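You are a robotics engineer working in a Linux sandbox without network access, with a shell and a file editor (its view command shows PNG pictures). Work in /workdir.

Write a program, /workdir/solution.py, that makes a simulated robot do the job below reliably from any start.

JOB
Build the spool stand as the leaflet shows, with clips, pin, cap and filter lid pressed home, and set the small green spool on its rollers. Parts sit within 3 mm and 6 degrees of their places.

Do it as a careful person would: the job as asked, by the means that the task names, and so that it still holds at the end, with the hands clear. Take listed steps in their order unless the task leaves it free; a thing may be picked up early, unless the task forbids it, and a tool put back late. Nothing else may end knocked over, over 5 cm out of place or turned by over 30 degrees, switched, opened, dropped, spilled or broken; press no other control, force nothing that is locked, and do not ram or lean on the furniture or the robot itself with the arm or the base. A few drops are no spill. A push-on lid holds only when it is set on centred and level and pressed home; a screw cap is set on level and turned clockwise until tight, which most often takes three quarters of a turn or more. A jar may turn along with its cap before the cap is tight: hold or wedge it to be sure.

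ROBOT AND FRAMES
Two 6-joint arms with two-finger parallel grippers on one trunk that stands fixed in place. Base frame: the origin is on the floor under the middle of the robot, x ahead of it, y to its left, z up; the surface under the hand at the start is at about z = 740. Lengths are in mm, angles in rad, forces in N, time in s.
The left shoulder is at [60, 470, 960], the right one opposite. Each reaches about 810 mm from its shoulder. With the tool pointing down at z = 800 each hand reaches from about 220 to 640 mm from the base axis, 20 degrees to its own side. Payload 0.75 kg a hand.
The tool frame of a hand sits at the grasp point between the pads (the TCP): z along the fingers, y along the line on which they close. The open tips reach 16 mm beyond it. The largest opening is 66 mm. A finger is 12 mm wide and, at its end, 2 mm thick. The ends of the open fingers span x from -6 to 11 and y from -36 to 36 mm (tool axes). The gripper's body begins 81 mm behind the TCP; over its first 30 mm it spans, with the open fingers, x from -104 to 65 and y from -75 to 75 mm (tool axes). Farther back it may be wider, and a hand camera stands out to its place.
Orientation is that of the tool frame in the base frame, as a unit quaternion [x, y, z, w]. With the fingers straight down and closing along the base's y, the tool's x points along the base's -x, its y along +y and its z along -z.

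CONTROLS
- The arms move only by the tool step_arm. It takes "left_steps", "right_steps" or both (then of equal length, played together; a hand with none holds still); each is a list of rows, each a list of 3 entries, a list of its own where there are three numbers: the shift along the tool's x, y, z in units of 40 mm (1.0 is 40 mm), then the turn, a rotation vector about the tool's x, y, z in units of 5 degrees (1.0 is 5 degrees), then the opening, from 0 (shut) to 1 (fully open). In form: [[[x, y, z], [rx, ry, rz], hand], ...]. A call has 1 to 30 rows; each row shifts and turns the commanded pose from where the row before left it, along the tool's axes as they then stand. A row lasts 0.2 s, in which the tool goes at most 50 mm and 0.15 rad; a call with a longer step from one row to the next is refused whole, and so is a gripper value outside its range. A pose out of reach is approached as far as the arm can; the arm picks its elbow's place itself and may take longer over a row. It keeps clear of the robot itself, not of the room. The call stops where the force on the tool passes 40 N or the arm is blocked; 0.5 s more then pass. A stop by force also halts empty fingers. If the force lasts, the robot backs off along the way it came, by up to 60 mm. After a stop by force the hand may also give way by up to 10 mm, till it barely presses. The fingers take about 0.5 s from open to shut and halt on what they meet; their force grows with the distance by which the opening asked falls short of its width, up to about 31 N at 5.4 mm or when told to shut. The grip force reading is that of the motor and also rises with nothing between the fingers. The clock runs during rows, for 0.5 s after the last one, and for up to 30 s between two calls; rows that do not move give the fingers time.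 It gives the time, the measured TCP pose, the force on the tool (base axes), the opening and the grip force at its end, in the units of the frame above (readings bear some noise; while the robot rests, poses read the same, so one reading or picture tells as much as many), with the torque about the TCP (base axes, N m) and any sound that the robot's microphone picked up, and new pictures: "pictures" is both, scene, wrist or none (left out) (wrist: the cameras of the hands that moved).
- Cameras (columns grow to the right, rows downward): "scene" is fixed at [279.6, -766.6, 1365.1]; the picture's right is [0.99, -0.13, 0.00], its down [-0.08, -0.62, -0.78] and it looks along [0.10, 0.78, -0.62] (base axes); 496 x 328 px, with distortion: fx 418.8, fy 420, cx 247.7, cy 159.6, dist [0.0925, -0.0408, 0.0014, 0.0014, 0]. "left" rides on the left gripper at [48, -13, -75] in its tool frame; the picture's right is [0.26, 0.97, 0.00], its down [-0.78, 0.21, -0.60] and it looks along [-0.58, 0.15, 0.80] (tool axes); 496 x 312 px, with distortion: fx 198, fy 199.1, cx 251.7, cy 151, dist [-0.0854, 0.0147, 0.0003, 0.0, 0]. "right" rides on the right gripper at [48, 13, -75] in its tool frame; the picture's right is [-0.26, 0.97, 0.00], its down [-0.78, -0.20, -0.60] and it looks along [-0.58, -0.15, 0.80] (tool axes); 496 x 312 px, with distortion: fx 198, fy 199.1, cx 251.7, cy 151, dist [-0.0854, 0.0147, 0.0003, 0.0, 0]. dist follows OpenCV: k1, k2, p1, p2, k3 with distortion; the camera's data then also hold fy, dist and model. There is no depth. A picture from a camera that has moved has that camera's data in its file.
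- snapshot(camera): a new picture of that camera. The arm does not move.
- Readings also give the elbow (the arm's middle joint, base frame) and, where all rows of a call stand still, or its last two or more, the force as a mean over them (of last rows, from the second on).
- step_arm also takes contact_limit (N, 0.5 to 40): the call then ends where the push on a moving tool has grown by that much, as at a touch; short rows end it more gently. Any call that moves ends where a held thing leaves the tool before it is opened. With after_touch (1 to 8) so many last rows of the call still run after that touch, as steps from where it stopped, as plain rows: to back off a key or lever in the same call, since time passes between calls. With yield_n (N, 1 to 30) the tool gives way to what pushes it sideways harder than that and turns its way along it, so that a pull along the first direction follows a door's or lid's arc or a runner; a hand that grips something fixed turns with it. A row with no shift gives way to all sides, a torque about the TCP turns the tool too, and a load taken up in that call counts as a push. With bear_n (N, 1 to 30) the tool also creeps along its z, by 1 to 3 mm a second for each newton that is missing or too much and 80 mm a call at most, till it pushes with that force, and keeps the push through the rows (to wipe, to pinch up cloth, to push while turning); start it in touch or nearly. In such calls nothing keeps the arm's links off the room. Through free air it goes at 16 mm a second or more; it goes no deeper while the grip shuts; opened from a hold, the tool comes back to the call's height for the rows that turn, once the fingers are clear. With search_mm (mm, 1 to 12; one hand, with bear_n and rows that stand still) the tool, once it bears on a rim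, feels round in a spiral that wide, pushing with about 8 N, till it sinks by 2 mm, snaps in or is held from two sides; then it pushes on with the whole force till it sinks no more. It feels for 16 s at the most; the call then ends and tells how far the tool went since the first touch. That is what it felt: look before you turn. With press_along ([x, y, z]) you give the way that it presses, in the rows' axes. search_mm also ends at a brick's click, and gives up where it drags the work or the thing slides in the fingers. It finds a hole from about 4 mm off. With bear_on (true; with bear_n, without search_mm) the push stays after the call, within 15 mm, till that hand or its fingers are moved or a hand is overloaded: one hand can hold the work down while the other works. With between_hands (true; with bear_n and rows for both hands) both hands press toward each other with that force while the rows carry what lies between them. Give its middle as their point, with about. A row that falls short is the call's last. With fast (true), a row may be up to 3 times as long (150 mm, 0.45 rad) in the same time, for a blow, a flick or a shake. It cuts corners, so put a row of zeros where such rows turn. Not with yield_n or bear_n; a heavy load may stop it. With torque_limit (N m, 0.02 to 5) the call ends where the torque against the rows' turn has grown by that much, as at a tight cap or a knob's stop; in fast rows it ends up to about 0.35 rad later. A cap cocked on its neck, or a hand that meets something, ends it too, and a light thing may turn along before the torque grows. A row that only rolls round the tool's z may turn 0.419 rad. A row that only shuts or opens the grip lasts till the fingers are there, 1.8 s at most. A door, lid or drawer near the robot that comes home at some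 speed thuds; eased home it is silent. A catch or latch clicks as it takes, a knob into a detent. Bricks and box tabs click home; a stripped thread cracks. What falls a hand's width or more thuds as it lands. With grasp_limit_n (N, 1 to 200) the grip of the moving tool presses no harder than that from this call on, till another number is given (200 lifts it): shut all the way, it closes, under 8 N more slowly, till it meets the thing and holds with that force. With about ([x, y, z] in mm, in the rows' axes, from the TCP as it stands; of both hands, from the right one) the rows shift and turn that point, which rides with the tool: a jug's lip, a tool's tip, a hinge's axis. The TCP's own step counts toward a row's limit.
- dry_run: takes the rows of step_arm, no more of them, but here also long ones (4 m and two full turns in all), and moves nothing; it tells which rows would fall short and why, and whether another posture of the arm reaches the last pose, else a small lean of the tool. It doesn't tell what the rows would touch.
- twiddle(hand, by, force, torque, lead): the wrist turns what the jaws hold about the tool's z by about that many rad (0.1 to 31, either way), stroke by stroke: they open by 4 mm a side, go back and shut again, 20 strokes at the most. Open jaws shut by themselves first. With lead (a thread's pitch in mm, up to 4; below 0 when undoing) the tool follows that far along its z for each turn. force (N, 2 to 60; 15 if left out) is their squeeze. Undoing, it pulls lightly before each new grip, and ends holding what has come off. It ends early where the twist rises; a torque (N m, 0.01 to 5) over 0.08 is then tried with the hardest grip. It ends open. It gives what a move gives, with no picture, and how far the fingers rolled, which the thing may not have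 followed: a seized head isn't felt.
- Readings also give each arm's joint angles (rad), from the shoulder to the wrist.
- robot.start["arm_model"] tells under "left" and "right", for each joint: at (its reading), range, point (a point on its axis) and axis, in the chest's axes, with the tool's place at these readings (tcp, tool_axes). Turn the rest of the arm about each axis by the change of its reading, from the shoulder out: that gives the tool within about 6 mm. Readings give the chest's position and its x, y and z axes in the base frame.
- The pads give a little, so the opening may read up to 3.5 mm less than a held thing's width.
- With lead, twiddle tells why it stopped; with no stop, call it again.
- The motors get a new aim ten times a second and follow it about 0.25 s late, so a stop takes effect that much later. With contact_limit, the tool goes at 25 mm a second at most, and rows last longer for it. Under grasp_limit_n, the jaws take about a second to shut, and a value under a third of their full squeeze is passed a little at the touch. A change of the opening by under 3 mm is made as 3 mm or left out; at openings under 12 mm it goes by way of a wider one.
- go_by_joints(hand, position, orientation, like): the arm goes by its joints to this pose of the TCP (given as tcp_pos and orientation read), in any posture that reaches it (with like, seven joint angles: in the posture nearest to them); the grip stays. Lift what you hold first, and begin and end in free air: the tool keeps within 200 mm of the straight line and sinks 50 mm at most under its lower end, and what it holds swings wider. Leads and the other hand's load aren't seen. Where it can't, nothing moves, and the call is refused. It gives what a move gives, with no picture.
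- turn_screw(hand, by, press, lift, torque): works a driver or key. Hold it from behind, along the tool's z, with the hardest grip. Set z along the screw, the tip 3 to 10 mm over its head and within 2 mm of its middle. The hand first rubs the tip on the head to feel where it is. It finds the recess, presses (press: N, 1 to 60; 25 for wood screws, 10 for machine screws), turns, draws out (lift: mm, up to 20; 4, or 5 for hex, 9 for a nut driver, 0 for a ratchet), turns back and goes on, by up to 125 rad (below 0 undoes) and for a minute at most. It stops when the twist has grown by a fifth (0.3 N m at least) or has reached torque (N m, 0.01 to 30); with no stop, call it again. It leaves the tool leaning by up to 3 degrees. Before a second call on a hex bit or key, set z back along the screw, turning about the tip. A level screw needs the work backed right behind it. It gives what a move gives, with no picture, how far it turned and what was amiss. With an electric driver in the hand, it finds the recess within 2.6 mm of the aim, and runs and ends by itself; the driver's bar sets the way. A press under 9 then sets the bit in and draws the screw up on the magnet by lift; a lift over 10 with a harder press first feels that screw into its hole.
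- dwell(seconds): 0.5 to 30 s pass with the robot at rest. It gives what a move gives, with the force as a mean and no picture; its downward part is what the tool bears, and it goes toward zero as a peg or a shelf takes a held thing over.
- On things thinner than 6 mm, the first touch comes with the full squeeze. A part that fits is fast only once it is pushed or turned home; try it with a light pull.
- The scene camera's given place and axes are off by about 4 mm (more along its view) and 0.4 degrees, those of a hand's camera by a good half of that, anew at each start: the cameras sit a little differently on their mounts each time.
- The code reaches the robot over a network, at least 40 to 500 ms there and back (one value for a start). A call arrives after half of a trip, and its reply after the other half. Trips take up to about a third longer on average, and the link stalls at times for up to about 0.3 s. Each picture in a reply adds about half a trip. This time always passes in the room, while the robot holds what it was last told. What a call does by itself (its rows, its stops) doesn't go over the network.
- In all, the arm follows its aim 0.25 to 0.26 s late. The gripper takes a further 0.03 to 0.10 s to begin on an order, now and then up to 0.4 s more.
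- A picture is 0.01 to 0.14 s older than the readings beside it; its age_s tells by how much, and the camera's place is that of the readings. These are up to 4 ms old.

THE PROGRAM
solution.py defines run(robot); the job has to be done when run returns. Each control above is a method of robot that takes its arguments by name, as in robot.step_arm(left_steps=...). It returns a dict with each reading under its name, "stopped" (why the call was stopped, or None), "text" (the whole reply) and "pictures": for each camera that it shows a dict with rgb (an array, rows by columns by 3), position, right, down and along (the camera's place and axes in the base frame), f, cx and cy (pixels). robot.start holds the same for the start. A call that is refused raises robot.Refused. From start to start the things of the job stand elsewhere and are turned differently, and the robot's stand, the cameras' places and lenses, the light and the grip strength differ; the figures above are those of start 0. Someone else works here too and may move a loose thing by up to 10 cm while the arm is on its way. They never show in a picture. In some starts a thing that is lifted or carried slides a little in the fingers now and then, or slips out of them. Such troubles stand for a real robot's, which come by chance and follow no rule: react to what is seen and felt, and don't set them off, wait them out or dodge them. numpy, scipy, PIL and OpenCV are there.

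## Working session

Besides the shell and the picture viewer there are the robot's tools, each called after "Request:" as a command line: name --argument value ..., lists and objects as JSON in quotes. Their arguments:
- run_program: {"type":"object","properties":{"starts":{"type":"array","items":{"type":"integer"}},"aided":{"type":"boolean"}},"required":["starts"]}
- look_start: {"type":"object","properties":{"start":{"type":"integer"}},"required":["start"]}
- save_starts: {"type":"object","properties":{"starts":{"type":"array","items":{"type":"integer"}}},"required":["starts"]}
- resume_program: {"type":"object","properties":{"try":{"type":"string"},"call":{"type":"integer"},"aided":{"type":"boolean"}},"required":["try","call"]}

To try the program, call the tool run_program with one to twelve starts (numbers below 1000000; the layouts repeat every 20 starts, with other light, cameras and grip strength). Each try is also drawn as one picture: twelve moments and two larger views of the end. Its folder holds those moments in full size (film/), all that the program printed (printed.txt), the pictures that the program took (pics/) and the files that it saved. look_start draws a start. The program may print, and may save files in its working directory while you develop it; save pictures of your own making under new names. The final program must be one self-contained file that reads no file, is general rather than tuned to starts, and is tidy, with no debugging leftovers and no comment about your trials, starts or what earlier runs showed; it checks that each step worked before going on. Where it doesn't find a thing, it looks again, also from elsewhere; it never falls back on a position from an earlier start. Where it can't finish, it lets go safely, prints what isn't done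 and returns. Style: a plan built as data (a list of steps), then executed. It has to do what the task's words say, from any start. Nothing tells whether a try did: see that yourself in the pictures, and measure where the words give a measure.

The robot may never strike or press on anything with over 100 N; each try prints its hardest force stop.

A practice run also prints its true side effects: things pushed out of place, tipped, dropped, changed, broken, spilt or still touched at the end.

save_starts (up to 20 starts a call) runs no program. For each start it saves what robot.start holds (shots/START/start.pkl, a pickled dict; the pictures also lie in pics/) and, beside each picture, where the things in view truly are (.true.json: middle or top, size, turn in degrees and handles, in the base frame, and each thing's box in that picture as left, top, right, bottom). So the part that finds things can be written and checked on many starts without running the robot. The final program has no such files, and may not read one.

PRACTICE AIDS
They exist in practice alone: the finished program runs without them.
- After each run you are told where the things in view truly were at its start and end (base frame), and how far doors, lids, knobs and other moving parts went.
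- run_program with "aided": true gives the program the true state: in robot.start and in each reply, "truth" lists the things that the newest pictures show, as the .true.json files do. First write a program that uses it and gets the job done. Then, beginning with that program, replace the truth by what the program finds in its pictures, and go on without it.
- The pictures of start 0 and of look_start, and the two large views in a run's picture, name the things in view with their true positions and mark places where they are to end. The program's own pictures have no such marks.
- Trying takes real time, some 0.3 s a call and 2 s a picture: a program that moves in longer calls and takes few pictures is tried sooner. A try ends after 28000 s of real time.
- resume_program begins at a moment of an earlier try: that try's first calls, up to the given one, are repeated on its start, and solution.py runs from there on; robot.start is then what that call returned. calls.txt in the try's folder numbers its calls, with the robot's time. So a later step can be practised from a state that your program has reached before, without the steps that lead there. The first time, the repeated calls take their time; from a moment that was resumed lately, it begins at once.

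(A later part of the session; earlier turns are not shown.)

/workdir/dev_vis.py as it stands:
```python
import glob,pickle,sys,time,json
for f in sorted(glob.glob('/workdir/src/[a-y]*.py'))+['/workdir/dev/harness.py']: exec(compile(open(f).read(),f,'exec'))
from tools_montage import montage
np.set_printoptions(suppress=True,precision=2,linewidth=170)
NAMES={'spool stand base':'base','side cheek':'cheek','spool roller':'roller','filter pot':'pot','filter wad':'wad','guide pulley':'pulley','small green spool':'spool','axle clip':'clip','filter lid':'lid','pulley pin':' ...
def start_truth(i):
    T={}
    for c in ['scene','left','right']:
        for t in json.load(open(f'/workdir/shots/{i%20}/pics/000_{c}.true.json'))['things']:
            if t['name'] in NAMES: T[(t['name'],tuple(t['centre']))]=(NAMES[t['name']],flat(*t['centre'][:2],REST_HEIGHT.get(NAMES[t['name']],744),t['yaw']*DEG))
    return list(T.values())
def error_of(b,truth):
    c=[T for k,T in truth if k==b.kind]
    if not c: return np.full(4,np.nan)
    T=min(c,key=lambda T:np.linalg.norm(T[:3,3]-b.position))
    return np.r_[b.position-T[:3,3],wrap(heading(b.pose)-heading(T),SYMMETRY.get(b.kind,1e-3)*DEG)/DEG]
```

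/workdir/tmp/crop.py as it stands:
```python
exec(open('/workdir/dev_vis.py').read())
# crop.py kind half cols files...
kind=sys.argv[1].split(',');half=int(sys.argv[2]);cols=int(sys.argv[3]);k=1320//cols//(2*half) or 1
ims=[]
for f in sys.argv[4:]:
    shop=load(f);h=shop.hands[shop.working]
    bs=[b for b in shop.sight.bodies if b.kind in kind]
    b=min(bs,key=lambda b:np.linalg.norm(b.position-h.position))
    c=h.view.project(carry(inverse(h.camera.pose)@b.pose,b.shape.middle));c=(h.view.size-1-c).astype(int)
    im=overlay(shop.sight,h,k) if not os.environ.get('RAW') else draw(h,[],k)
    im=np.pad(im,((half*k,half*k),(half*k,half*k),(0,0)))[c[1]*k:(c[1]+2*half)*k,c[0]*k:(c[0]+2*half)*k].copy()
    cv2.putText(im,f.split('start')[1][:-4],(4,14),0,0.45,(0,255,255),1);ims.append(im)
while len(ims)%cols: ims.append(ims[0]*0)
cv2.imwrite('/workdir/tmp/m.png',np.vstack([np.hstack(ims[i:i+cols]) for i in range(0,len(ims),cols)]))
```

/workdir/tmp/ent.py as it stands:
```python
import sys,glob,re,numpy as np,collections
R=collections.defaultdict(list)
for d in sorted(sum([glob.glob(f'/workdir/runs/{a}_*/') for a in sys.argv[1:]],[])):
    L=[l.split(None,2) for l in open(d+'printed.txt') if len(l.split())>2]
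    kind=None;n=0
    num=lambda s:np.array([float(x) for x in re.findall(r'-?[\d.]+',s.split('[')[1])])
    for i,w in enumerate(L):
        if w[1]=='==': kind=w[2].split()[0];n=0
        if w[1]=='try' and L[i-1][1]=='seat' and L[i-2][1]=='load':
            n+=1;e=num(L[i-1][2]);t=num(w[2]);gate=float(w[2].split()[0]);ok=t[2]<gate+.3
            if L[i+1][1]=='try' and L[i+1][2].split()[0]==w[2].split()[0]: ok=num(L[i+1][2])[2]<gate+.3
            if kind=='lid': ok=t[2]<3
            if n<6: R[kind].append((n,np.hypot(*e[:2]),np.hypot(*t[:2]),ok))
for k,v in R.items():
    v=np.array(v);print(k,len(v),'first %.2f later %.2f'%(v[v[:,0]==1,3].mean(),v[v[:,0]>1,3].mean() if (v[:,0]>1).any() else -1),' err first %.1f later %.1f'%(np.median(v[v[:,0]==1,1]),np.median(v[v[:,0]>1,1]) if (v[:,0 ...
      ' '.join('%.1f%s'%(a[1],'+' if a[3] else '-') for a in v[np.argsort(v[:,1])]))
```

Request:
run_program --starts '[22,29,32,33,34,35]' --aided true

```text
start 22: the program ran to its end; ended at 681 s after 306 calls; force stops 0; side effects: none; picture: runs/030_start22/film.png
truly, at the start (base frame, mm): spool stand base middle [427.0, 53.0, 750.0], turned 108.0 degrees; side cheek middle [290.0, 416.0, 770.0], turned -85.0 degrees; spool roller middle [317.0, 329.0, 758.0], turned -85.0 degrees; side cheek middle [350.0, 421.0, 770.0], turned -85.0 degrees; spool roller middle [322.0, 274.0, 758.0], turned -85.0 degrees; filter pot middle [350.0, -186.0, 761.0], turned -94.0 degrees; filter wad middle [346.0, -256.0, 759.0], turned -94.0 degrees; guide pulley middle [420.0, -261.0, 751.0], turned -94.0 degrees; small green spool middle [439.0, 375.0, 814.0], turned -85.0 degrees; axle clip middle [275.0, -176.0, 756.0], turned -94.0 degrees; axle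 clip middle [272.0, -231.0, 756.0], turned -94.0 degrees; axle clip middle [268.0, -286.0, 756.0], turned -94.0 degrees; axle clip middle [265.0, -341.0, 756.0], turned -94.0 degrees; filter lid middle [341.0, -331.0, 752.0], turned -94.0 degrees; pulley pin middle [425.0, -191.0, 764.0], turned -94.0 degrees; pin cap middle [416.0, -336.0, 751.0], turned -94.0 degrees
truly, at the end (base frame, mm): spool stand base middle [368.0, -3.0, 750.0], turned -22.0 degrees; side cheek middle [311.0, -17.0, 772.0], turned -22.0 degrees; spool roller middle [359.0, 0.0, 780.0], turned -22.0 degrees; filter pot middle [416.0, -22.0, 763.0], turned -75.0 degrees; guide pulley middle [460.0, -40.0, 767.0], turned 41.0 degrees; small green spool middle [324.0, 16.0, 851.0], turned -22.0 degrees; axle clip middle [276.0, -2.0, 798.0], turned 157.0 degrees; axle clip middle [346.0, -31.0, 798.0], turned 157.0 degrees; filter lid middle [416.0, -22.0, 782.0], turned -68.0 degrees; pin cap middle [461.0, -40.0, 783.0], turned -73.0 degrees; spool stand parts tray middle [378.0, 368.0, 746.0], turned -85.0 degrees; spool stand fittings tray middle [351.0, -267.0, 748.0], turned -93.0 degrees

start 29: the program ran to its end; ended at 644 s after 294 calls; force stops 0; side effects: none; picture: runs/030_start29/film.png
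truly, at the start (base frame, mm): spool stand base middle [422.0, 25.0, 750.0], turned 23.0 degrees; side cheek middle [312.0, 371.0, 770.0], turned -88.0 degrees; spool roller middle [334.0, 282.0, 758.0], turned -88.0 degrees; side cheek middle [372.0, 372.0, 770.0], turned -88.0 degrees; spool roller middle [336.0, 227.0, 758.0], turned -88.0 degrees; filter pot middle [395.0, -166.0, 761.0], turned -92.0 degrees; filter wad middle [393.0, -236.0, 759.0], turned -92.0 degrees; guide pulley middle [468.0, -239.0, 751.0], turned -92.0 degrees; small green spool middle [458.0, 321.0, 814.0], turned -88.0 degrees; axle clip middle [320.0, -159.0, 756.0], turned -92.0 degrees; axle clip middle [318.0, -214.0, 756.0], turned -92.0 degrees; axle clip middle [317.0, -269.0, 756.0], turned -92.0 degrees; axle clip middle [315.0, -324.0, 756.0], turned -92.0 degrees; filter lid middle [390.0, -311.0, 752.0], turned -92.0 degrees; pulley pin middle [470.0, -169.0, 764.0], turned -92.0 degrees; pin cap middle [465.0, -314.0, 751.0], turned -92.0 degrees
truly, at the end (base frame, mm): spool stand base middle [397.0, -16.0, 750.0], turned -18.0 degrees; side cheek middle [341.0, -34.0, 772.0], turned -18.0 degrees; spool roller middle [389.0, -12.0, 780.0], turned -18.0 degrees; filter pot middle [447.0, -32.0, 763.0], turned -93.0 degrees; guide pulley middle [492.0, -48.0, 767.0], turned -87.0 degrees; small green spool middle [353.0, 1.0, 851.0], turned -18.0 degrees; axle clip middle [305.0, -22.0, 798.0], turned 161.0 degrees; axle clip middle [378.0, -46.0, 798.0], turned 162.0 degrees; filter lid middle [447.0, -32.0, 782.0], turned -65.0 degrees; pin cap middle [492.0, -48.0, 784.0], turned -70.0 degrees; spool stand parts tray middle [398.0, 319.0, 746.0], turned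 -88.0 degrees; spool stand fittings tray middle [393.0, -251.0, 748.0], turned -91.0 degrees

start 32: the program ran to its end; ended at 773 s after 319 calls; force stops 0; side effects: none; picture: runs/030_start32/film.png
truly, at the start (base frame, mm): spool stand base middle [341.0, -16.0, 750.0], turned -98.0 degrees; side cheek middle [348.0, 395.0, 770.0], turned -103.0 degrees; spool roller middle [347.0, 304.0, 758.0], turned -103.0 degrees; side cheek middle [406.0, 382.0, 770.0], turned -103.0 degrees; spool roller middle [335.0, 251.0, 758.0], turned -103.0 degrees; filter pot middle [424.0, -245.0, 761.0], turned -105.0 degrees; filter wad middle [406.0, -312.0, 759.0], turned -105.0 degrees; guide pulley middle [478.0, -332.0, 751.0], turned -105.0 degrees; small green spool middle [477.0, 311.0, 814.0], turned -103.0 degrees; axle clip middle [353.0, -220.0, 756.0], turned -105.0 degrees; axle clip middle [339.0, -273.0, 756.0], turned -105.0 degrees; axle clip middle [324.0, -327.0, 756.0], turned -105.0 degrees; axle clip middle [310.0, -380.0, 756.0], turned -105.0 degrees; filter lid middle [387.0, -385.0, 752.0], turned -105.0 degrees; pulley pin middle [497.0, -264.0, 764.0], turned -105.0 degrees; pin cap middle [459.0, -404.0, 751.0], turned -105.0 degrees
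truly, at the end (base frame, mm): spool stand base middle [382.0, -15.0, 750.0], turned -41.0 degrees; side cheek middle [324.0, -10.0, 772.0], turned -41.0 degrees; spool roller middle [376.0, -9.0, 780.0], turned 139.0 degrees; filter pot middle [422.0, -49.0, 763.0], turned -64.0 degrees; guide pulley middle [458.0, -81.0, 767.0], turned -134.0 degrees; small green spool middle [347.0, 15.0, 851.0], turned -45.0 degrees; axle clip middle [296.0, 15.0, 798.0], turned -42.0 degrees; filter lid middle [422.0, -49.0, 782.0], turned -48.0 degrees; pin cap middle [458.0, -81.0, 783.0], turned -72.0 degrees; spool stand fittings tray middle [406.0, -325.0, 748.0], turned -105.0 degrees; spool stand parts tray middle [419.0, 325.0, 746.0], turned -103.0 degrees

start 33: the program ran to its end; ended at 643 s after 322 calls; force stops 0; side effects: none; picture: runs/030_start33/film.png
truly, at the start (base frame, mm): spool stand base middle [405.0, -4.0, 750.0], turned -166.0 degrees; side cheek middle [320.0, 395.0, 770.0], turned -94.0 degrees; spool roller middle [333.0, 305.0, 758.0], turned -94.0 degrees; side cheek middle [380.0, 390.0, 770.0], turned -94.0 degrees; spool roller middle [329.0, 250.0, 758.0], turned -94.0 degrees; filter pot middle [420.0, -167.0, 761.0], turned -94.0 degrees; filter wad middle [415.0, -236.0, 759.0], turned -94.0 degrees; guide pulley middle [490.0, -242.0, 751.0], turned -94.0 degrees; small green spool middle [461.0, 331.0, 814.0], turned -94.0 degrees; axle clip middle [346.0, -156.0, 756.0], turned -94.0 degrees; axle clip middle [342.0, -211.0, 756.0], turned -94.0 degrees; axle clip middle [338.0, -266.0, 756.0], turned -94.0 degrees; axle clip middle [333.0, -321.0, 756.0], turned -94.0 degrees; filter lid middle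 [409.0, -311.0, 752.0], turned -94.0 degrees; pin cap middle [484.0, -317.0, 751.0], turned -94.0 degrees; spool stand fittings tray middle [419.0, -247.0, 748.0], turned -94.0 degrees
truly, at the end (base frame, mm): spool stand base middle [374.0, -6.0, 750.0], turned -29.0 degrees; side cheek middle [316.0, -13.0, 772.0], turned -29.0 degrees; spool roller middle [366.0, -2.0, 780.0], turned -29.0 degrees; side cheek middle [349.0, 47.0, 772.0], turned 151.0 degrees; spool roller middle [300.0, 35.0, 780.0], turned 151.0 degrees; filter pot middle [419.0, -30.0, 763.0], turned -80.0 degrees; guide pulley middle [492.0, -242.0, 751.0], turned -94.0 degrees; small green spool middle [461.0, 331.0, 814.0], turned -94.0 degrees; axle clip middle [283.0, 5.0, 798.0], turned -29.0 degrees; axle clip middle [349.0, -31.0, 798.0], turned 150.0 degrees; axle clip middle [382.0, 29.0, 798.0], turned -28.0 degrees; axle clip middle [316.0, 65.0, 798.0], turned -28.0 degrees; filter lid middle [419.0, -30.0, 782.0], turned -55.0 degrees; pulley pin middle [458.0, -56.0, 777.0], turned -103.0 degrees; pin cap middle [486.0, -317.0, 751.0], turned -94.0 degrees; spool stand parts tray middle [401.0, 334.0, 746.0], turned -94.0 degrees

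start 34: the program ran to its end; ended at 669 s after 309 calls; force stops 0; side effects: none; picture: runs/030_start34/film.png
truly, at the start (base frame, mm): spool stand base middle [344.0, 90.0, 750.0], turned 96.0 degrees; side cheek middle [329.0, 452.0, 770.0], turned -89.0 degrees; spool roller middle [351.0, 364.0, 758.0], turned -89.0 degrees; side cheek middle [389.0, 454.0, 770.0], turned -89.0 degrees; spool roller middle [352.0, 309.0, 758.0], turned -89.0 degrees; filter pot middle [400.0, -157.0, 761.0], turned -87.0 degrees; filter wad middle [404.0, -227.0, 759.0], turned -87.0 degrees; guide pulley middle [479.0, -222.0, 751.0], turned -87.0 degrees; small green spool middle [475.0, 402.0, 814.0], turned -89.0 degrees; axle clip middle [325.0, -156.0, 756.0], turned -87.0 degrees; axle clip middle [328.0, -211.0, 756.0], turned -87.0 degrees; axle clip middle [332.0, -266.0, 756.0], turned -87.0 degrees; axle clip middle [335.0, -321.0, 756.0], turned -87.0 degrees; filter lid middle [409.0, -302.0, 752.0], turned -87.0 degrees; pulley pin middle [475.0, -152.0, 764.0], turned -87.0 degrees; pin cap middle [484.0, -297.0, 751.0], turned -87.0 degrees
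truly, at the end (base frame, mm): spool stand base middle [389.0, -4.0, 750.0], turned -14.0 degrees; side cheek middle [334.0, -25.0, 772.0], turned -14.0 degrees; spool roller middle [380.0, -1.0, 780.0], turned -15.0 degrees; side cheek middle [351.0, 41.0, 772.0], turned 166.0 degrees; filter pot middle [438.0, -17.0, 763.0], turned -85.0 degrees; guide pulley middle [486.0, -29.0, 767.0], turned 75.0 degrees; small green spool middle [342.0, 9.0, 851.0], turned -15.0 degrees; axle clip middle [297.0, -15.0, 798.0], turned 165.0 degrees; axle clip middle [314.0, 51.0, 798.0], turned 164.0 degrees; axle clip middle [371.0, -34.0, 798.0], turned 164.0 degrees; axle clip middle [388.0, 32.0, 798.0], turned -15.0 degrees; filter lid middle [438.0, -17.0, 782.0], turned -67.0 degrees; pin cap middle [486.0, -29.0, 783.0], turned -60.0 degrees; spool stand parts tray middle [415.0, 399.0, 746.0], turned -89.0 degrees; spool stand fittings tray middle [408.0, -238.0, 748.0], turned -86.0 degrees; spool stand leaflet middle [704.0, 216.0, 873.0], turned -76.0 degrees

start 35: the program ran to its end; ended at 624 s after 271 calls; force stops 0; side effects: none; picture: runs/030_start35/film.png
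truly, at the start (base frame, mm): spool stand base middle [466.0, 52.0, 750.0], turned -74.0 degrees; side cheek middle [360.0, 396.0, 770.0], turned -95.0 degrees; spool roller middle [373.0, 305.0, 758.0], turned -95.0 degrees; side cheek middle [420.0, 391.0, 770.0], turned -95.0 degrees; spool roller middle [368.0, 251.0, 758.0], turned -95.0 degrees; filter pot middle [479.0, -203.0, 761.0], turned -106.0 degrees; filter wad middle [459.0, -270.0, 759.0], turned -106.0 degrees; guide pulley middle [531.0, -291.0, 751.0], turned -106.0 degrees; small green spool middle [500.0, 330.0, 814.0], turned -95.0 degrees; axle clip middle [408.0, -177.0, 756.0], turned -106.0 degrees; axle clip middle [393.0, -230.0, 756.0], turned -106.0 degrees; axle clip middle [378.0, -283.0, 756.0], turned -106.0 degrees; axle clip middle [362.0, -336.0, 756.0], turned -106.0 degrees; filter lid middle [439.0, -342.0, 752.0], turned -106.0 degrees; pulley pin middle [551.0, -223.0, 764.0], turned -106.0 degrees; pin cap middle [511.0, -363.0, 751.0], turned -106.0 degrees
truly, at the end (base frame, mm): spool stand base middle [409.0, -16.0, 750.0], turned -34.0 degrees; side cheek middle [351.0, -18.0, 772.0], turned -34.0 degrees; spool roller middle [402.0, -10.0, 780.0], turned -34.0 degrees; side cheek middle [389.0, 39.0, 772.0], turned 146.0 degrees; filter pot middle [452.0, -45.0, 763.0], turned -92.0 degrees; guide pulley middle [493.0, -73.0, 767.0], turned 122.0 degrees; small green spool middle [371.0, 12.0, 851.0], turned -34.0 degrees; axle clip middle [319.0, 4.0, 798.0], turned -35.0 degrees; axle clip middle [382.0, -39.0, 798.0], turned 145.0 degrees; axle clip middle [420.0, 18.0, 798.0], turned -33.0 degrees; axle clip middle [357.0, 60.0, 798.0], turned -34.0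 degrees; filter lid middle [452.0, -45.0, 782.0], turned -71.0 degrees; pin cap middle [493.0, -73.0, 783.0], turned -59.0 degrees; spool stand parts tray middle [441.0, 336.0, 746.0], turned -95.0 degrees; spool stand fittings tray middle [461.0, -282.0, 748.0], turned -106.0 degrees
```

```bash
cd /workdir && python3 tmp/sum.py 030 | cut -c1-1100; python3 tmp/ent.py 030 | cut -c1-70
```

```text
## 030_start22
   16 things
   37:cheek(l3,0/0).ttttt 55:cheek(l8,10/10).ttt 70:roller(l2,0/0).tttt 86:roller(l5,0/0).tttt 100:clip(r21,0/0).t.ttppp 122:clip(r23,0/0).ttpp 136:clip(r21,0/0).t.ttppp 154:clip(r34,10/10).tppp 169:filter(r19,0/0).t.ttt.ttt.ttt 196:wad(r64,0/0).ttt 211:lid(r11,0/0).ttp 225:pin(r9,5/5).t.t.ttppLTpp 253:pulley(r50,0/0).t.tttt 273:cap(r23,5/5).tpp 286:spool(l3,0/0)H 
   !288 forget spool [451.  372.1 814.5]
   !spool on the rollers, attempt 1: the part is not as it was
   289:spool(l1,0/0) 
   !297 base unseen 0.00
  ?0.<-1,6,0>?0t 
   !The spool stand is built and the spool is on its rollers.
  
## 030_start29
   16 things
   32:cheek(l3,0/0).tttt 47:cheek(l8,10/10).ttt 64:roller(l2,0/0).t.tttt 81:roller(l7,0/5).tttttt 98:clip(r21,0/0).ttpp 113:clip(r21,0/0).ttpp 127:clip(r21,0/0).ttpppp.ttpp 150:clip(r30,5/5).<-11,-6,-35>. 
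   !159 reseat inf -> 30
  .tpppp.ttpp 175:filter(r21,0/0).t.tt 190:wad(r66,0/0).tt 202:lid(r13,0/0).tt.tt.t.t.ttpp 232:pin(r12,5/5).ttpp 246:pulley(r56,5/5).ttt 259:cap(r26,5/5).ttpp 275:spool(l3,0/0) 
   !284 base unseen 0.00
  ?0.?0tt 
   !The spool stand is built and the spool is on its rollers.
  
## 030_start32
   16 things
   42:cheek(l3,0/0).tt.tttt 62:cheek(l7,0/0).tttt 79:roller(l3,0/0).ttttt.<-1,-2,-26>.<-1,-2,-26>tttt 103:roller(l6,0/0).tttt.<1,-1,-26> 
   !116 reseat inf -> 35
  .<1,-1,-26>tttttt.<1,-1,-26>t.<1,-1,-27>tttt 136:clip(r21,0/0).ttpp 151:clip(r46,20/20).tppp 167:clip(r22,0/0).ttpp 181:clip(r25,0/0).ttppp 197:filter(r19,0/0).tt 210:wad(r64,0/0).ttt 223:lid(r11,0/0).tpp 236:pin(r5,0/0).t.t.t.t.t.<2,-2,6>t.<3,-2,10>ttpp 268:pulley(r46,0/0).t.ttt 284:cap(r18,0/0).tpp 300:spool(l3,0/0) 
   !310 base unseen 0.00
  ?0.?0t 
   !The spool stand is built and the spool is on its rollers.
  
## 030_start33
   16 things
   32:cheek(l3,0/0).ttt 47:cheek(l8,10/10).ttt.<-4,-0,-4>ttt 67:roller(l2,0/0).tttt 81:roller(l6,0/0).t.tttt 100:clip(r22,0/0).<-3,0,-7>.<-2,0,-7>tt.<-2,-0,-6>tt.<-2,-0,-6>tt.<-2,-0,-6>?10ttppp 130:clip(r58,5/5*).tt.ttpp 148:clip(r22,0/0).ttpp 163:clip(r60,5/5*).ttpppp.<0,0,6>ttpppp 187:filter(r18,0/0).t.tt 204:wad(r64,0/0).tt 216:lid(r11,0/0).t.tp 232:pin(r5,0/0).t.tt.ttt.<4,0,5>tt.<6,0,8>tt.<8,0,12>tt.<10,-1,16>tt.<12,-2,21>ttttppTpppL 
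   !pin in its hole, attempt 1: the part has not snapped home
   288:pin(r6,0/0)H 
   !289 forget pin [462.6 -48.2 754.4]
   !pin in its hole, attempt 2: the part is not as it was
   !290 recalibrated 0.90
   290:pin(r5,0/0) 
   !pin in its hole, attempt 3: the part is not as it was
   291:pin(r5,0/0) 
   !300 forget holder [ 495.7 -168.8  744. ]
   !pin in its hole, attempt 4: the part is not in the fingers
   301:pin(r5,0/0) 
   !310 forget holder [ 496.5 -167.   744.1]
   !pin in its hole, attempt 5: the part is not in the fingers
   310:pin(r5,0/0) 
   !320 forget holder [ 346.4 -154.8  744. ]
   !pin in its hole, attempt 6: the part is not in the fingers
   !Giving up: the part is not in the fingers. Not done: pin in its hole, pulley on the pin, cap on the pin, spool on the rollers.
  
## 030_start34
   16 things
   37:cheek(l3,0/0).ttt 52:cheek(l8,10/10).<2,4,4>tt.<2,5,3>t.<3,6,4>tttt 75:roller(l2,0/0).tttt 90:roller(l5,0/0).tttt 105:clip(r21,0/0).tpppp.ttpp 128:clip(r22,0/0).ttppp 143:clip(r22,0/0).ttpp 157:clip(r34,10/10).tpp 170:filter(r23,5/5).<4,2,-1>tt 185:wad(r66,5/5).tt 197:lid(r13,5/5).t.tt.tt.tt.tt.ttpp 231:pin(r14,10/10).ttppTpp 258:pulley(r59,5/5).t.tttt 276:cap(r29,10/10).tp 289:spool(l3,0/0)H 
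   !291 forget spool [476.3 403.6 814.3]
   !spool on the rollers, attempt 1: the part is not as it was
   292:spool(l1,0/0) 
   !300 base unseen 0.00
  ?0.?0t 
   !The spool stand is built and the spool is on its rollers.
  
## 030_start35
   16 things
   31:cheek(l3,0/0).ttt 46:cheek(l8,0/0).tttt 63:roller(l3,0/0).tttt 77:roller(l8,0/5).ttttt 93:clip(r21,0/0).tpp 107:clip(r65,10/10*).ttpp 121:clip(r22,0/0).ttppp 137:clip(r69,10/10*).tpp 150:filter(r20,0/0).t.tt 165:wad(r66,0/0).ttt 178:lid(r13,0/0).t.t.tpp 198:pin(r10,5/5).tt.t.tt.t.tttpp 227:pulley(r52,0/0).ttt 240:cap(r24,5/5).tpp 253:spool(l3,0/0) 
   !262 base unseen 0.00
  ?0.t 
   !The spool stand is built and the spool is on its rollers.
  
cheek 16 first 0.92 later 0.75  err first 4.0 later 4.1 1.9- 2.3+ 3.3+
roller 18 first 0.83 later 0.83  err first 1.7 later 1.4 0.3+ 0.4+ 0.4
clip 34 first 0.88 later 0.80  err first 2.0 later 1.8 0.2+ 0.4+ 0.7+ 
filter 12 first 0.33 later 1.00  err first 1.9 later 1.4 0.1- 0.9+ 1.0
wad 6 first 1.00 later -1.00  err first 1.4 later -1.0 0.4+ 1.0+ 1.1+ 
lid 17 first 0.17 later 0.18  err first 1.5 later 1.6 0.2- 0.4- 0.6- 0
pin 20 first 0.33 later 0.21  err first 2.2 later 1.9 0.4- 0.8+ 1.1- 1
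pulley 8 first 0.40 later 1.00  err first 1.3 later 0.4 0.4- 0.4+ 0.4+
cap 5 first 1.00 later -1.00  err first 1.3 later -1.0 0.7+ 1.1+ 1.3+ 
spool 5 first 1.00 later -1.00  err first 1.3 later -1.0 0.9+ 0.9+ 1.3
```

```bash
cd /workdir && grep -v '^$' runs/030_start33/printed.txt | awk '$1>=232 && $1<=292' | cut -c1-130; python3 tmp/crop.py pin 55 4 runs/030_start33/v02{71,72,79,88}_pin_*.pkl 2>&1 | tail -2; ls runs/030_start33/v02[78]*pkl
```

```text
232 left True 0.94 [-0.7 0.3 0.6 | 0.9 -1.3 0.0] snapped
232 == pin in its hole right price 5 lean 0/0
233 hover True 0.75 [0.2 0.1 -0.0 | -0.0 -0.0 -1.0]
234 around True 0.80 [3.3 -3.1 -1.4 | -0.1 0.3 -0.7]
238 shut 6.5 32.6 True 0.78 [-0.3 -0.0 -0.5 | -0.8 0.8 0.8]
240 seat 0.99 [-1.9 1.0 51.8 | 0.1 -0.3 -0.1]
240 load 1.00 [-0.1 -0.4 0.3 | 0.4 -0.8 -0.8]
241 seat 0.99 [1.0 -2.4 18.5 | 0.2 0.2 0.0]
242 try 10.5 [3.1 -0.7 13.9 | 0.2 -0.2 -0.1] [-13.8 -13.4   7.2] 
243 seat 0.98 [2.6 0.2 43.0 | 0.0 0.0 -0.1]
243 load 1.00 [0.1 -0.4 0.3 | 0.8 -0.4 -0.8]
244 seat 0.99 [2.6 1.4 27.3 | 0.2 -0.5 0.1]
245 try 10.5 [1.7 2.0 12.7 | 0.6 -0.6 -0.0] [10.5  9.8 12. ] 
246 try 10.5 [1.8 2.1 12.7 | 0.4 -0.6 0.1] [-10.5 -10.4   9.2] 
247 seat 0.98 [-1.3 -0.6 43.3 | -0.0 0.1 0.1]
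247 load 0.75 [3.3 -0.5 0.2 | 0.9 4.8 -0.8]
248 seat 0.98 [-2.5 -0.5 17.7 | -0.3 0.2 -0.1]
249 try 10.5 [1.1 0.6 9.4 | 0.3 -0.2 -0.0] [-6.9 -5.6  5.4] 
250 try 8.5 [1.5 0.9 8.9 | 0.1 -0.1 -0.1] [ -9.4 -10.8   8.4] 
251 try 8.5 [1.6 0.9 8.9 | 0.2 -0.4 -0.0] [12.  11.1  2.2] 
252 seat 0.99 [1.6 1.5 46.0 | 0.1 -0.3 -0.2]
252 load 0.87 [3.6 -0.5 0.3 | 0.9 5.4 -0.8]
253 seat 0.99 [-0.9 0.6 19.0 | 0.1 0.2 0.2]
254 try 10.5 [-0.6 0.7 12.4 | -0.0 0.1 -0.2] [3.6 2.4 7.2] 
255 try 10.5 [0.4 1.0 12.2 | 0.3 -0.2 0.0] [-4.6 -5.3  9.2] 
256 seat 0.99 [-1.5 -0.5 49.3 | 0.1 -0.1 -0.1]
256 load 0.90 [5.6 -0.4 0.5 | 0.9 8.3 -0.9]
257 seat 0.99 [-0.6 -2.4 22.0 | -0.0 0.2 0.2]
258 try 10.5 [1.5 -0.8 11.6 | 0.0 0.0 0.2] [ -9.5 -10.2   9.8] 
259 try 10.5 [1.5 -0.7 11.6 | -0.0 -0.2 0.3] [ 1.9 -0.1  0.6] 
260 seat 0.99 [2.0 1.4 43.9 | -0.1 0.1 -0.1]
260 load 0.89 [7.8 -0.5 0.0 | 1.1 11.8 -1.0]
261 seat 0.94 [0.4 1.1 20.7 | -0.0 -0.0 -0.1]
262 try 10.5 [0.1 0.3 11.5 | -0.0 -0.1 -0.1] [-4.8 -3.1  6.9] 
263 try 10.5 [1.5 1.8 10.6 | -0.0 -0.2 0.3] [-11.5  -8.2   8.8] 
264 seat 0.99 [0.2 0.0 47.9 | 0.0 -0.1 0.1]
264 load 0.96 [9.5 -0.5 -0.7 | 1.1 15.8 -1.2]
265 seat 0.99 [2.3 1.1 26.8 | 0.3 -0.1 0.2]
266 try 10.5 [2.4 0.6 11.0 | 0.3 -0.4 -0.1] [-3.1 -5.6 10.6] 
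267 try 10.5 [2.9 1.1 10.7 | 0.3 -0.7 0.1] [-2.7 -3.9 12.3] 
268 seat 0.99 [0.1 -0.0 42.3 | -0.5 0.2 -0.1]
268 load 0.94 [11.8 -0.6 -2.3 | 1.1 21.3 -1.2]
269 seat 0.99 [-0.7 -1.2 20.0 | 0.0 0.1 -0.0]
270 try 10.5 [1.3 0.3 11.6 | 0.2 -0.4 0.1] [-8.8 -8.   7.1] 
271 try 10.5 [1.6 1.1 10.4 | 0.2 -0.1 0.0] [-3.7 -3.1  6.6] 
272 try 8.5 [2.0 1.3 9.2 | 0.3 -0.3 0.1] [0.1 1.9 8.4] 
273 try 8.5 [2.0 1.0 8.5 | 0.3 -0.4 0.0] [5.8 5.1 8.8] 
274 press 8 [0.5 1.5 8.2 | 0.2 -0.5 0.5] [ 4.   4.6 11.8] 
275 press 14 [1.0 1.6 7.4 | 0.2 -0.6 0.5] [-6.3 -4.5 16.2] 
278 left True 0.65 [1.2 2.4 7.9 | 2.1 2.3 0.5] 
283 tamp [0.9 0.9 6.7 | 0.3 -0.3 0.0]
284 press 8 [1.3 -0.2 3.2 | -0.4 -0.1 0.0] [-5.4 -5.4  7.8] 
285 press 14 [0.6 -1.3 -0.1 | -0.4 -0.3 0.4] [ 4.4  3.8 10.4] 
286 press 20 [0.2 -0.9 -7.9 | -0.7 -0.0 0.4] [-3.  -3.6 15. ] 
288 left False 0.00 [1.2 2.4 7.9 | 2.0 2.3 0.5] 
288 == pin in its hole right price 6 lean 0/0
289 hover False 0.00 [0.0 0.0 0.0 | 0.0 0.0 0.0]
289 forget pin [462.6 -48.2 754.4]
290 recalibrated 0.90
290 found holder [ 484.6 -164.7  744. ] 0.79 0.52
290 == pin in its hole right price 5 lean 0/0
291 found holder [ 495.1 -168.6  744. ] 0.76 0.64
291 hover True 0.00 [10.5 -3.9 0.0 | 0.0 -0.0 -58.4]
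291 == pin in its hole right price 5 lean 0/0
292 hover True 0.73 [0.1 -0.1 0.0 | 0.0 0.0 0.1]
         ~~~~^^^^^^^^^^^^
FileNotFoundError: [Errno 2] No such file or directory: 'runs/030_start33/v0271_pin_*.pkl'
runs/030_start33/v0278_pin_left.pkl
runs/030_start33/v0288_pin_left.pkl
runs/030_start33/v0289_pin_hover.pkl
```

```bash
cd /workdir && python3 tmp/crop.py pin 55 4 runs/030_start33/v0{247_pin_load,268_pin_load,269_pin_seat,278_pin_left,288_pin_left,289_pin_hover}.pkl runs/030_start34/v02*_pin_left.pkl 2>&1 | tail -2; grep -v '^$' runs/030_start34/printed.txt | awk '$1>=240 && $1<=258' | cut -c1-130; grep -v '^$' runs/030_start22/printed.txt | awk '$1>=240 && $1<=253' | cut -c1-130
```

```text
240 seat 1.00 [3.6 0.5 21.9 | 0.4 -0.9 -0.1]
241 try 10.5 [0.4 -0.2 10.5 | 0.2 -0.0 -0.0] [-11.6 -11.9   6.8] 
242 try 10.5 [0.3 -0.3 6.9 | -0.1 0.2 -0.0] [-9.2 -9.9  7.6] 
243 press 8 [0.3 -0.3 6.7 | -0.1 0.2 -0.0] [9.1 8.2 6. ] 
244 press 14 [0.1 -0.6 5.5 | -0.0 -0.0 -0.0] [-0.6 -1.8 12.4] 
247 left True 0.89 [-1.1 -0.5 5.9 | 0.4 1.2 -0.0] 
254 tamp [-1.4 -1.5 4.8 | 0.1 -0.0 -0.1]
255 press 8 [-0.9 -0.9 4.5 | 0.2 -0.1 -0.0] [ 2.9  4.5 14.7] 
256 press 14 [-2.1 -2.1 0.5 | 0.1 -0.1 0.2] [ 6.8  8.  15.8] heard: snap
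258 left True 0.75 [-1.7 -0.4 0.7 | 0.7 1.4 -0.0] snapped
258 == pulley on the pin right price 59 lean 5/5
240 try 10.5 [0.7 1.1 7.3 | 0.4 -0.3 0.1] [5.8 6.1 4.9] 
241 press 8 [0.7 0.5 6.8 | 0.3 0.0 0.0] [ -9.6 -12.5   9.9] 
242 press 14 [0.5 0.2 4.8 | 0.4 -0.0 -0.1] [ 6.3  5.8 16.9] 
245 left False 0.00 [0.4 0.7 6.0 | 0.4 0.1 -0.1] 
249 tamp [1.0 0.2 6.8 | 0.3 -0.3 -0.2]
250 press 8 [1.1 0.2 6.7 | 0.3 -0.3 -0.2] [ 1.6  0.3 11.6] 
251 press 14 [-0.1 -0.1 2.0 | 0.3 0.2 -0.1] [-6.5 -7.9 14.4] heard: snap
253 left True 0.73 [0.6 0.3 -0.3 | 0.5 -1.3 -0.1] snapped
253 == pulley on the pin right price 50 lean 0/0
```

View /workdir/tmp/m.png

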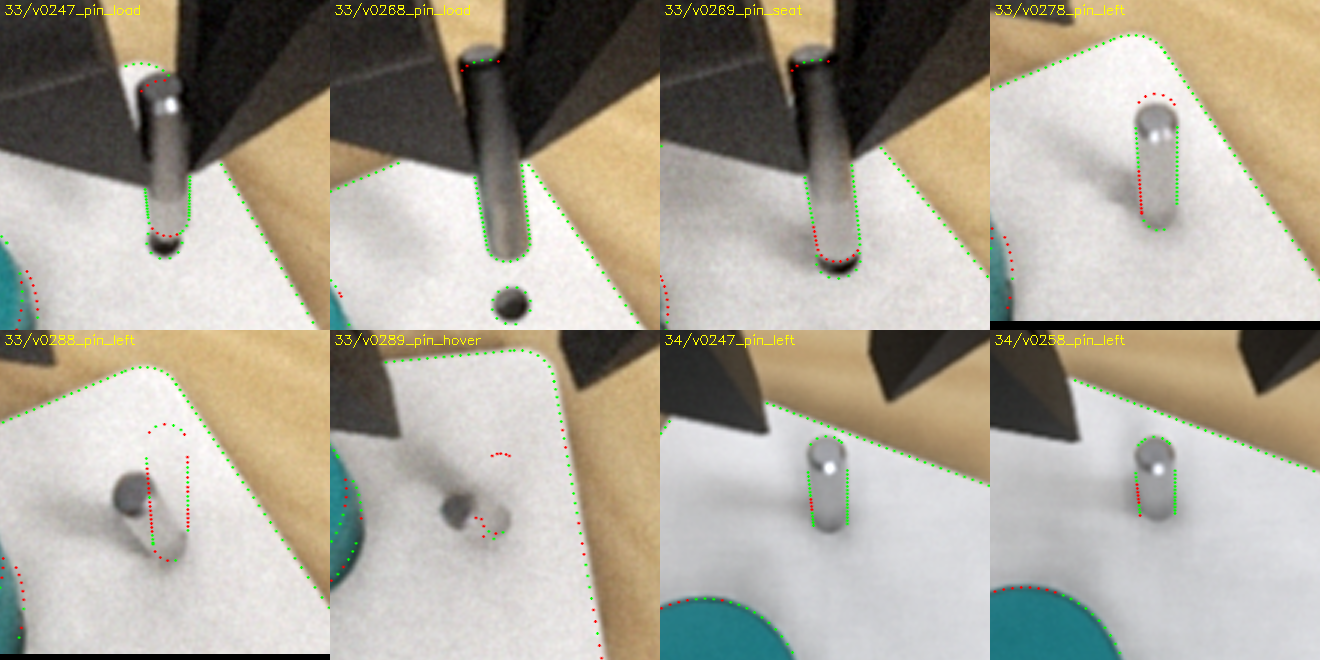

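```bash
cd /workdir && cat dev/e11.py | head -70; for d in runs/02[3-6]_*/; do grep -v '^$' $d/printed.txt | awk -v d=$d '/== /{k=$3} $2=="search" && (k=="pin"||k=="lid"){print substr(d,6,12),k,$0}'; done | cut -c1-250 | head -30
```

```text
def run(robot):
    robot = Tap(robot)
    shop = Shop(robot)
    for side in ("right", "left"):
        shop.look_around(side, SURVEY[:3] if side == 'left' else SURVEY)
    shop.position_base()
    step = [s for s in PLAN if s.part is PIN][0]
    tips = (23, 16)[int(robot.start['left_tcp_pos'][0] * 10) % 2] if TIPSEL is None else TIPSEL
    PIN.grips[0].tips = tips
    f = Fitting(shop, step)
    shop.search('right', np.array([450, -200.]), lambda: shop.loose('holder'))
    f.choose(shop.loose('holder')[:1]); f.approach(); f.pick(); f.bring()
    h = f.hand
    for k in range(30):
        s = 'ABC'[k % 3] if k % 9 == 8 else 'AB'[k % 2]
        h.go(f.goal(21), speed=60)
        g0 = gap(f.place(), f.body.pose)
        if s == 'A':
            h.go(f.goal(13), speed=30, push=0, free=False)
            g1 = gap(f.place(), f.body.pose)
            h.go(f.goal(13), speed=30, push=4, free=False)
        elif s == 'B':
            g1 = g0
            h.go(f.goal(8), speed=30, free=False)
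        else:
            h.go(f.goal(13), speed=30, free=False)
            g1 = gap(f.place(), f.body.pose)
            h.bear(3, search_mm=3)
        g2, note = gap(f.place(), f.body.pose), notes(h)
        h.go(raised(h.pose, 35), speed=80, free=False)
        if h.adrift: h.resync()
        h.go(f.goal(50), speed=80, look=True)
        f.expect_held()
        shop.belief.doubt(shop.base, spread((0.2, 0.2, 0), (0, 0, 0.1)))
        shop.belief.doubt(f.body, spread((0.15, 0.03, 0.15), (0.1, 0.3, 0.1)))
        shop.sight.track(h, shop.base, NUDGED)
        seen = shop.sight.track_load(h, f.body)
        shot(shop, h, 'pin_see', True)
        gh = gap(inverse(f.hold), f.body.value)
        log('T', tips, s, g0[:3], g1[:3], g2[:3], 'IN' if g2[2] < 10.5 else '--', '%.2f' % shop.sight.worth, fmt(gh), note[:90])
        if abs(gh[4]) > 30 * DEG: break
    finish(shop)
TIPSEL = 23
```

```bash
cd /workdir && grep -v '^$' runs/030_start34/printed.txt | awk '$1>=197 && $1<=231' | grep -v 'seat 1.00 \[.* [345][0-9]\.[0-9] |' | cut -c1-100; grep -v '^$' runs/027*/printed.txt | cut -d: -f2- | cut -c1-200 | head -40
```

```text
197 left True 1.00 [-0.5 -0.5 0.6 | -0.3 1.1 0.0] 
197 == lid on the pot right price 13 lean 5/5
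198 hover True 0.89 [-0.0 0.0 -0.0 | 0.0 0.0 -0.1]
199 around True 0.98 [1.9 1.0 -1.6 | 0.1 -0.5 -0.5]
202 shut 35.3 26.7 True 0.85 [-0.8 -0.5 -0.8 | -0.1 -0.3 0.5]
204 load 0.77 [1.0 -0.2 0.9 | 0.5 -0.2 -0.5]
205 seat 1.00 [-0.3 -1.9 9.7 | -0.6 0.2 0.1]
206 try 2.5 [0.2 1.1 5.2 | 0.3 -0.1 0.0] [1.  0.7 7.3] 
207 load 0.80 [0.9 -0.2 1.0 | 0.6 -0.2 -0.5]
208 seat 1.00 [0.6 0.0 11.2 | 0.0 0.1 0.2]
209 try 2.5 [-0.4 0.6 4.2 | -0.2 0.2 0.3] [-7.2 -8.8  7.3] 
210 try 2.5 [-0.5 1.6 4.0 | 0.1 0.1 0.2] [5.1 5.8 2.4] 
211 load 0.84 [0.5 -0.2 0.9 | 0.7 -0.9 -0.3]
212 seat 1.00 [-2.8 -1.2 10.1 | -0.2 0.6 0.4]
213 try 2.5 [0.5 1.7 4.9 | 0.5 -0.2 0.3] [-4.3 -2.9  4.6] 
214 try 2.5 [0.4 1.6 4.7 | 0.3 -0.2 0.2] [-10.1 -12.8   5.6] 
215 load 0.84 [0.3 -0.2 0.8 | 0.7 -1.6 -0.3]
216 seat 1.00 [0.9 2.3 16.7 | 0.4 -0.3 0.0]
217 try 2.5 [0.1 0.9 4.6 | 0.2 -0.2 0.1] [ -9.2 -12.3   6.4] 
218 try 2.5 [0.4 1.2 4.5 | 0.2 -0.2 -0.0] [ -9.3 -12.    8.3] 
219 load 0.87 [0.2 -0.2 0.8 | 0.7 -2.1 -0.3]
220 seat 1.00 [-0.3 -0.9 13.6 | -0.2 0.0 0.1]
221 try 2.5 [0.7 0.4 4.6 | 0.4 -0.3 -0.0] [-0.6 -0.3  5.1] 
222 try 2.5 [1.0 0.4 4.5 | 0.5 -0.2 -0.0] [-4.  -3.8  6.7] 
223 load 0.81 [0.1 -0.2 0.7 | 0.7 -2.3 -0.4]
224 seat 1.00 [0.7 1.0 15.5 | 0.1 0.1 0.2]
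225 try 2.5 [1.3 1.3 4.8 | 0.0 -0.0 0.0] [-1.  -1.1  6.9] 
226 try 2.5 [0.5 0.1 -0.2 | -0.0 0.1 -0.1] [12.9 14.4  0.8] 
227 press 8 [0.3 -0.2 -0.2 | 0.1 -0.1 -0.0] [-2.3 -3.7 10.2] 
228 press 14 [0.4 -0.3 -1.4 | -0.1 -0.1 -0.1] [ 1.9  1.6 15.1] heard: snap
231 left True 0.92 [0.7 0.7 -0.2 | 0.7 -1.8 -0.2] snapped
231 == pin in its hole right price 14 lean 10/10
  6 found base [436.1  57.7 760. ] 1.00 0.97
  6 found clip [ 389.8 -303.1  744. ] 0.91 0.86
  6 found clip [ 379.  -249.9  744. ] 0.95 0.85
  6 found clip [ 366.1 -196.6  744. ] 0.91 0.86
  6 found pot [ 439.4 -182.   744. ] 1.00 0.68
  6 found wad [ 458.1 -249.5  744. ] 0.87 0.72
  6 found holder [ 511.7 -162.1  744. ] 0.86 0.77
  9 found clip [ 408.7 -356.5  744. ] 0.85 0.92
  9 found lid [ 477.6 -322.1  744. ] 0.98 0.89
  9 found cap [ 550.1 -302.3  744. ] 0.95 0.62
  9 found pulley [ 531.  -229.6  744. ] 0.98 0.83
 13 found roller [396.8 310.9 758. ] 0.76 0.90
 13 found roller [403.9 256.3 758. ] 0.85 0.90
 15 route 36 [433.2  59.9  91.7] [425.2 -12.1 -23.3] 53 -> 11 36 left
 16 route 36 [434.   59.3  91.5] [426.  -12.7 -23.5] 53 -> 11 36 left
 21 base down [0.4 -0.6 0.3 | -0.1 -0.1 -0.2]
 26 slid [-2.4 3.3 1.1 | -0.8 0.7 -2.6] [-3.1 12.6  3.8] 
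 29 route 3 [423.6 -14.5 -21.6] [423.6 -14.5 -21.6] 11 -> 11 3 right
 29 == pin in its hole right price 14 lean 10/10
 31 hover True 0.77 [-0.3 -0.0 -0.0 | 0.0 0.0 -0.1]
 32 around True 0.90 [0.8 -1.7 2.8 | 0.2 -0.5 -0.2]
 36 shut 6.8 23.1 True 0.75 [1.2 -0.5 0.3 | 0.6 -0.6 -0.3]
 38 see 0.95 0.97 [-0.9 3.0 42.7 | -0.9 0.4 0.4] in hand [-2.6 -0.9 3.3 | 0.6 -0.3 0.2]
 43 T 23 A [ 0.7 -3.1 17.2] [-0.1  1.  14.5] [-1.   0.1 10.5] -- 0.94 [-2.5 -0.8 3.0 | 0.6 -0.5 0.1] 
 47 T 23 B [-0.7  1.2 19.8] [-0.7  1.2 19.8] [ 0.6  2.1 11. ] -- 0.88 [-2.4 -0.8 2.7 | 0.6 -0.6 0.1] 
 52 T 23 A [ 0.8 -0.2 21.6] [ 0.  -1.2 13.9] [-1.2 -1.7 11. ] -- 0.89 [-2.4 -0.8 2.5 | 0.6 -0.7 0.0] 
 56 T 23 B [-0.5  1.1 22.6] [-0.5  1.1 22.6] [-0.1  0.4 11.2] -- 0.83 [-2.3 -0.7 2.3 | 0.6 -0.8 0.0] 
 61 T 23 A [-1.1 -1.2 19.8] [-0.1 -0.5 14.7] [-0.5 -0.4 11.3] -- 0.86 [-2.1 -0.7 1.9 | 0.6 -0.7 -0.0] 
 65 T 23 B [-0.1 -0.7 18.7] [-0.1 -0.7 18.7] [ 1.6  0.9 10.1] IN 0.85 [-2.3 -0.7 1.9 | 0.6 -1.0 -0.0] 
 70 T 23 A [ 0.4  0.8 22.8] [-1.3 -0.7 11.5] [-0.  -0.1 12.1] -- 0.88 [-2.5 -0.6 1.9 | 0.6 -1.1 -0.0] 
 74 T 23 B [-0.6 -0.7 20.8] [-0.6 -0.7 20.8] [-0.3 -0.5 11.6] -- 0.85 [-2.4 -0.6 1.7 | 0.6 -1.1 -0.0] 
 80 T 23 C [-0.6  0.1 20.1] [ 0.1  0.1 11.2] [1.4 0.4 1.4] IN 0.86 [-2.5 -0.6 1.4 | 0.5 -1.3 -0.1] the right tool went since the first touch: [0.3, -0.7, -6.5]
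 84 T 23 B [ 2.2 -0.1 24.1] [ 2.2 -0.1 24.1] [ 1.4 -0.3  8. ] IN 0.82 [-3.8 -0.5 1.1 | 0.5 -4.0 -0.1] 
 89 T 23 A [-1.2 -0.8 17.9] [-0.1 -0.1 11.6] [-0.2 -0.4 11.5] -- 0.80 [-3.6 -0.5 0.6 | 0.5 -4.1 -0.2] 
 93 T 23 B [-0.1 -0.5 18.4] [-0.1 -0.5 18.4] [ 1.3  2.1 11.9] -- 0.83 [-2.1 -0.5 0.0 | 0.5 -1.1 -0.2] 
 98 T 23 A [-0.1 -0.5 21.1] [-0.2 -0.4 12.1] [-0.1  0.7 14.2] -- 0.79 [-2.1 -0.5 -0.2 | 0.5 -1.3 -0.2] 
102 T 23 B [-0.4  0.2 20. ] [-0.4  0.2 20. ] [1.  0.2 9.2] IN 0.79 [-2.2 -0.4 -0.3 | 0.5 -1.7 -0.2] 
107 T 23 A [ 0.9  0.3 21.7] [-0.2 -0.8 13. ] [-1.4 -1.9 12.9] -- 0.79 [-2.3 -0.4 -0.4 | 0.5 -1.9 -0.2] 
111 T 23 B [ 0.7 -0.1 21.5] [ 0.7 -0.1 21.5] [ 0.8 -0.2 10. ] IN 0.76 [-2.4 -0.4 -0.6 | 0.5 -2.4 -0.2] 
116 T 23 A [-2.5 -2.6 17.1] [-1.4  0.  13.1] [-1. -0. 13.] -- 0.73 [-2.5 -0.4 -0.7 | 0.6 -2.8 -0.2] 
```

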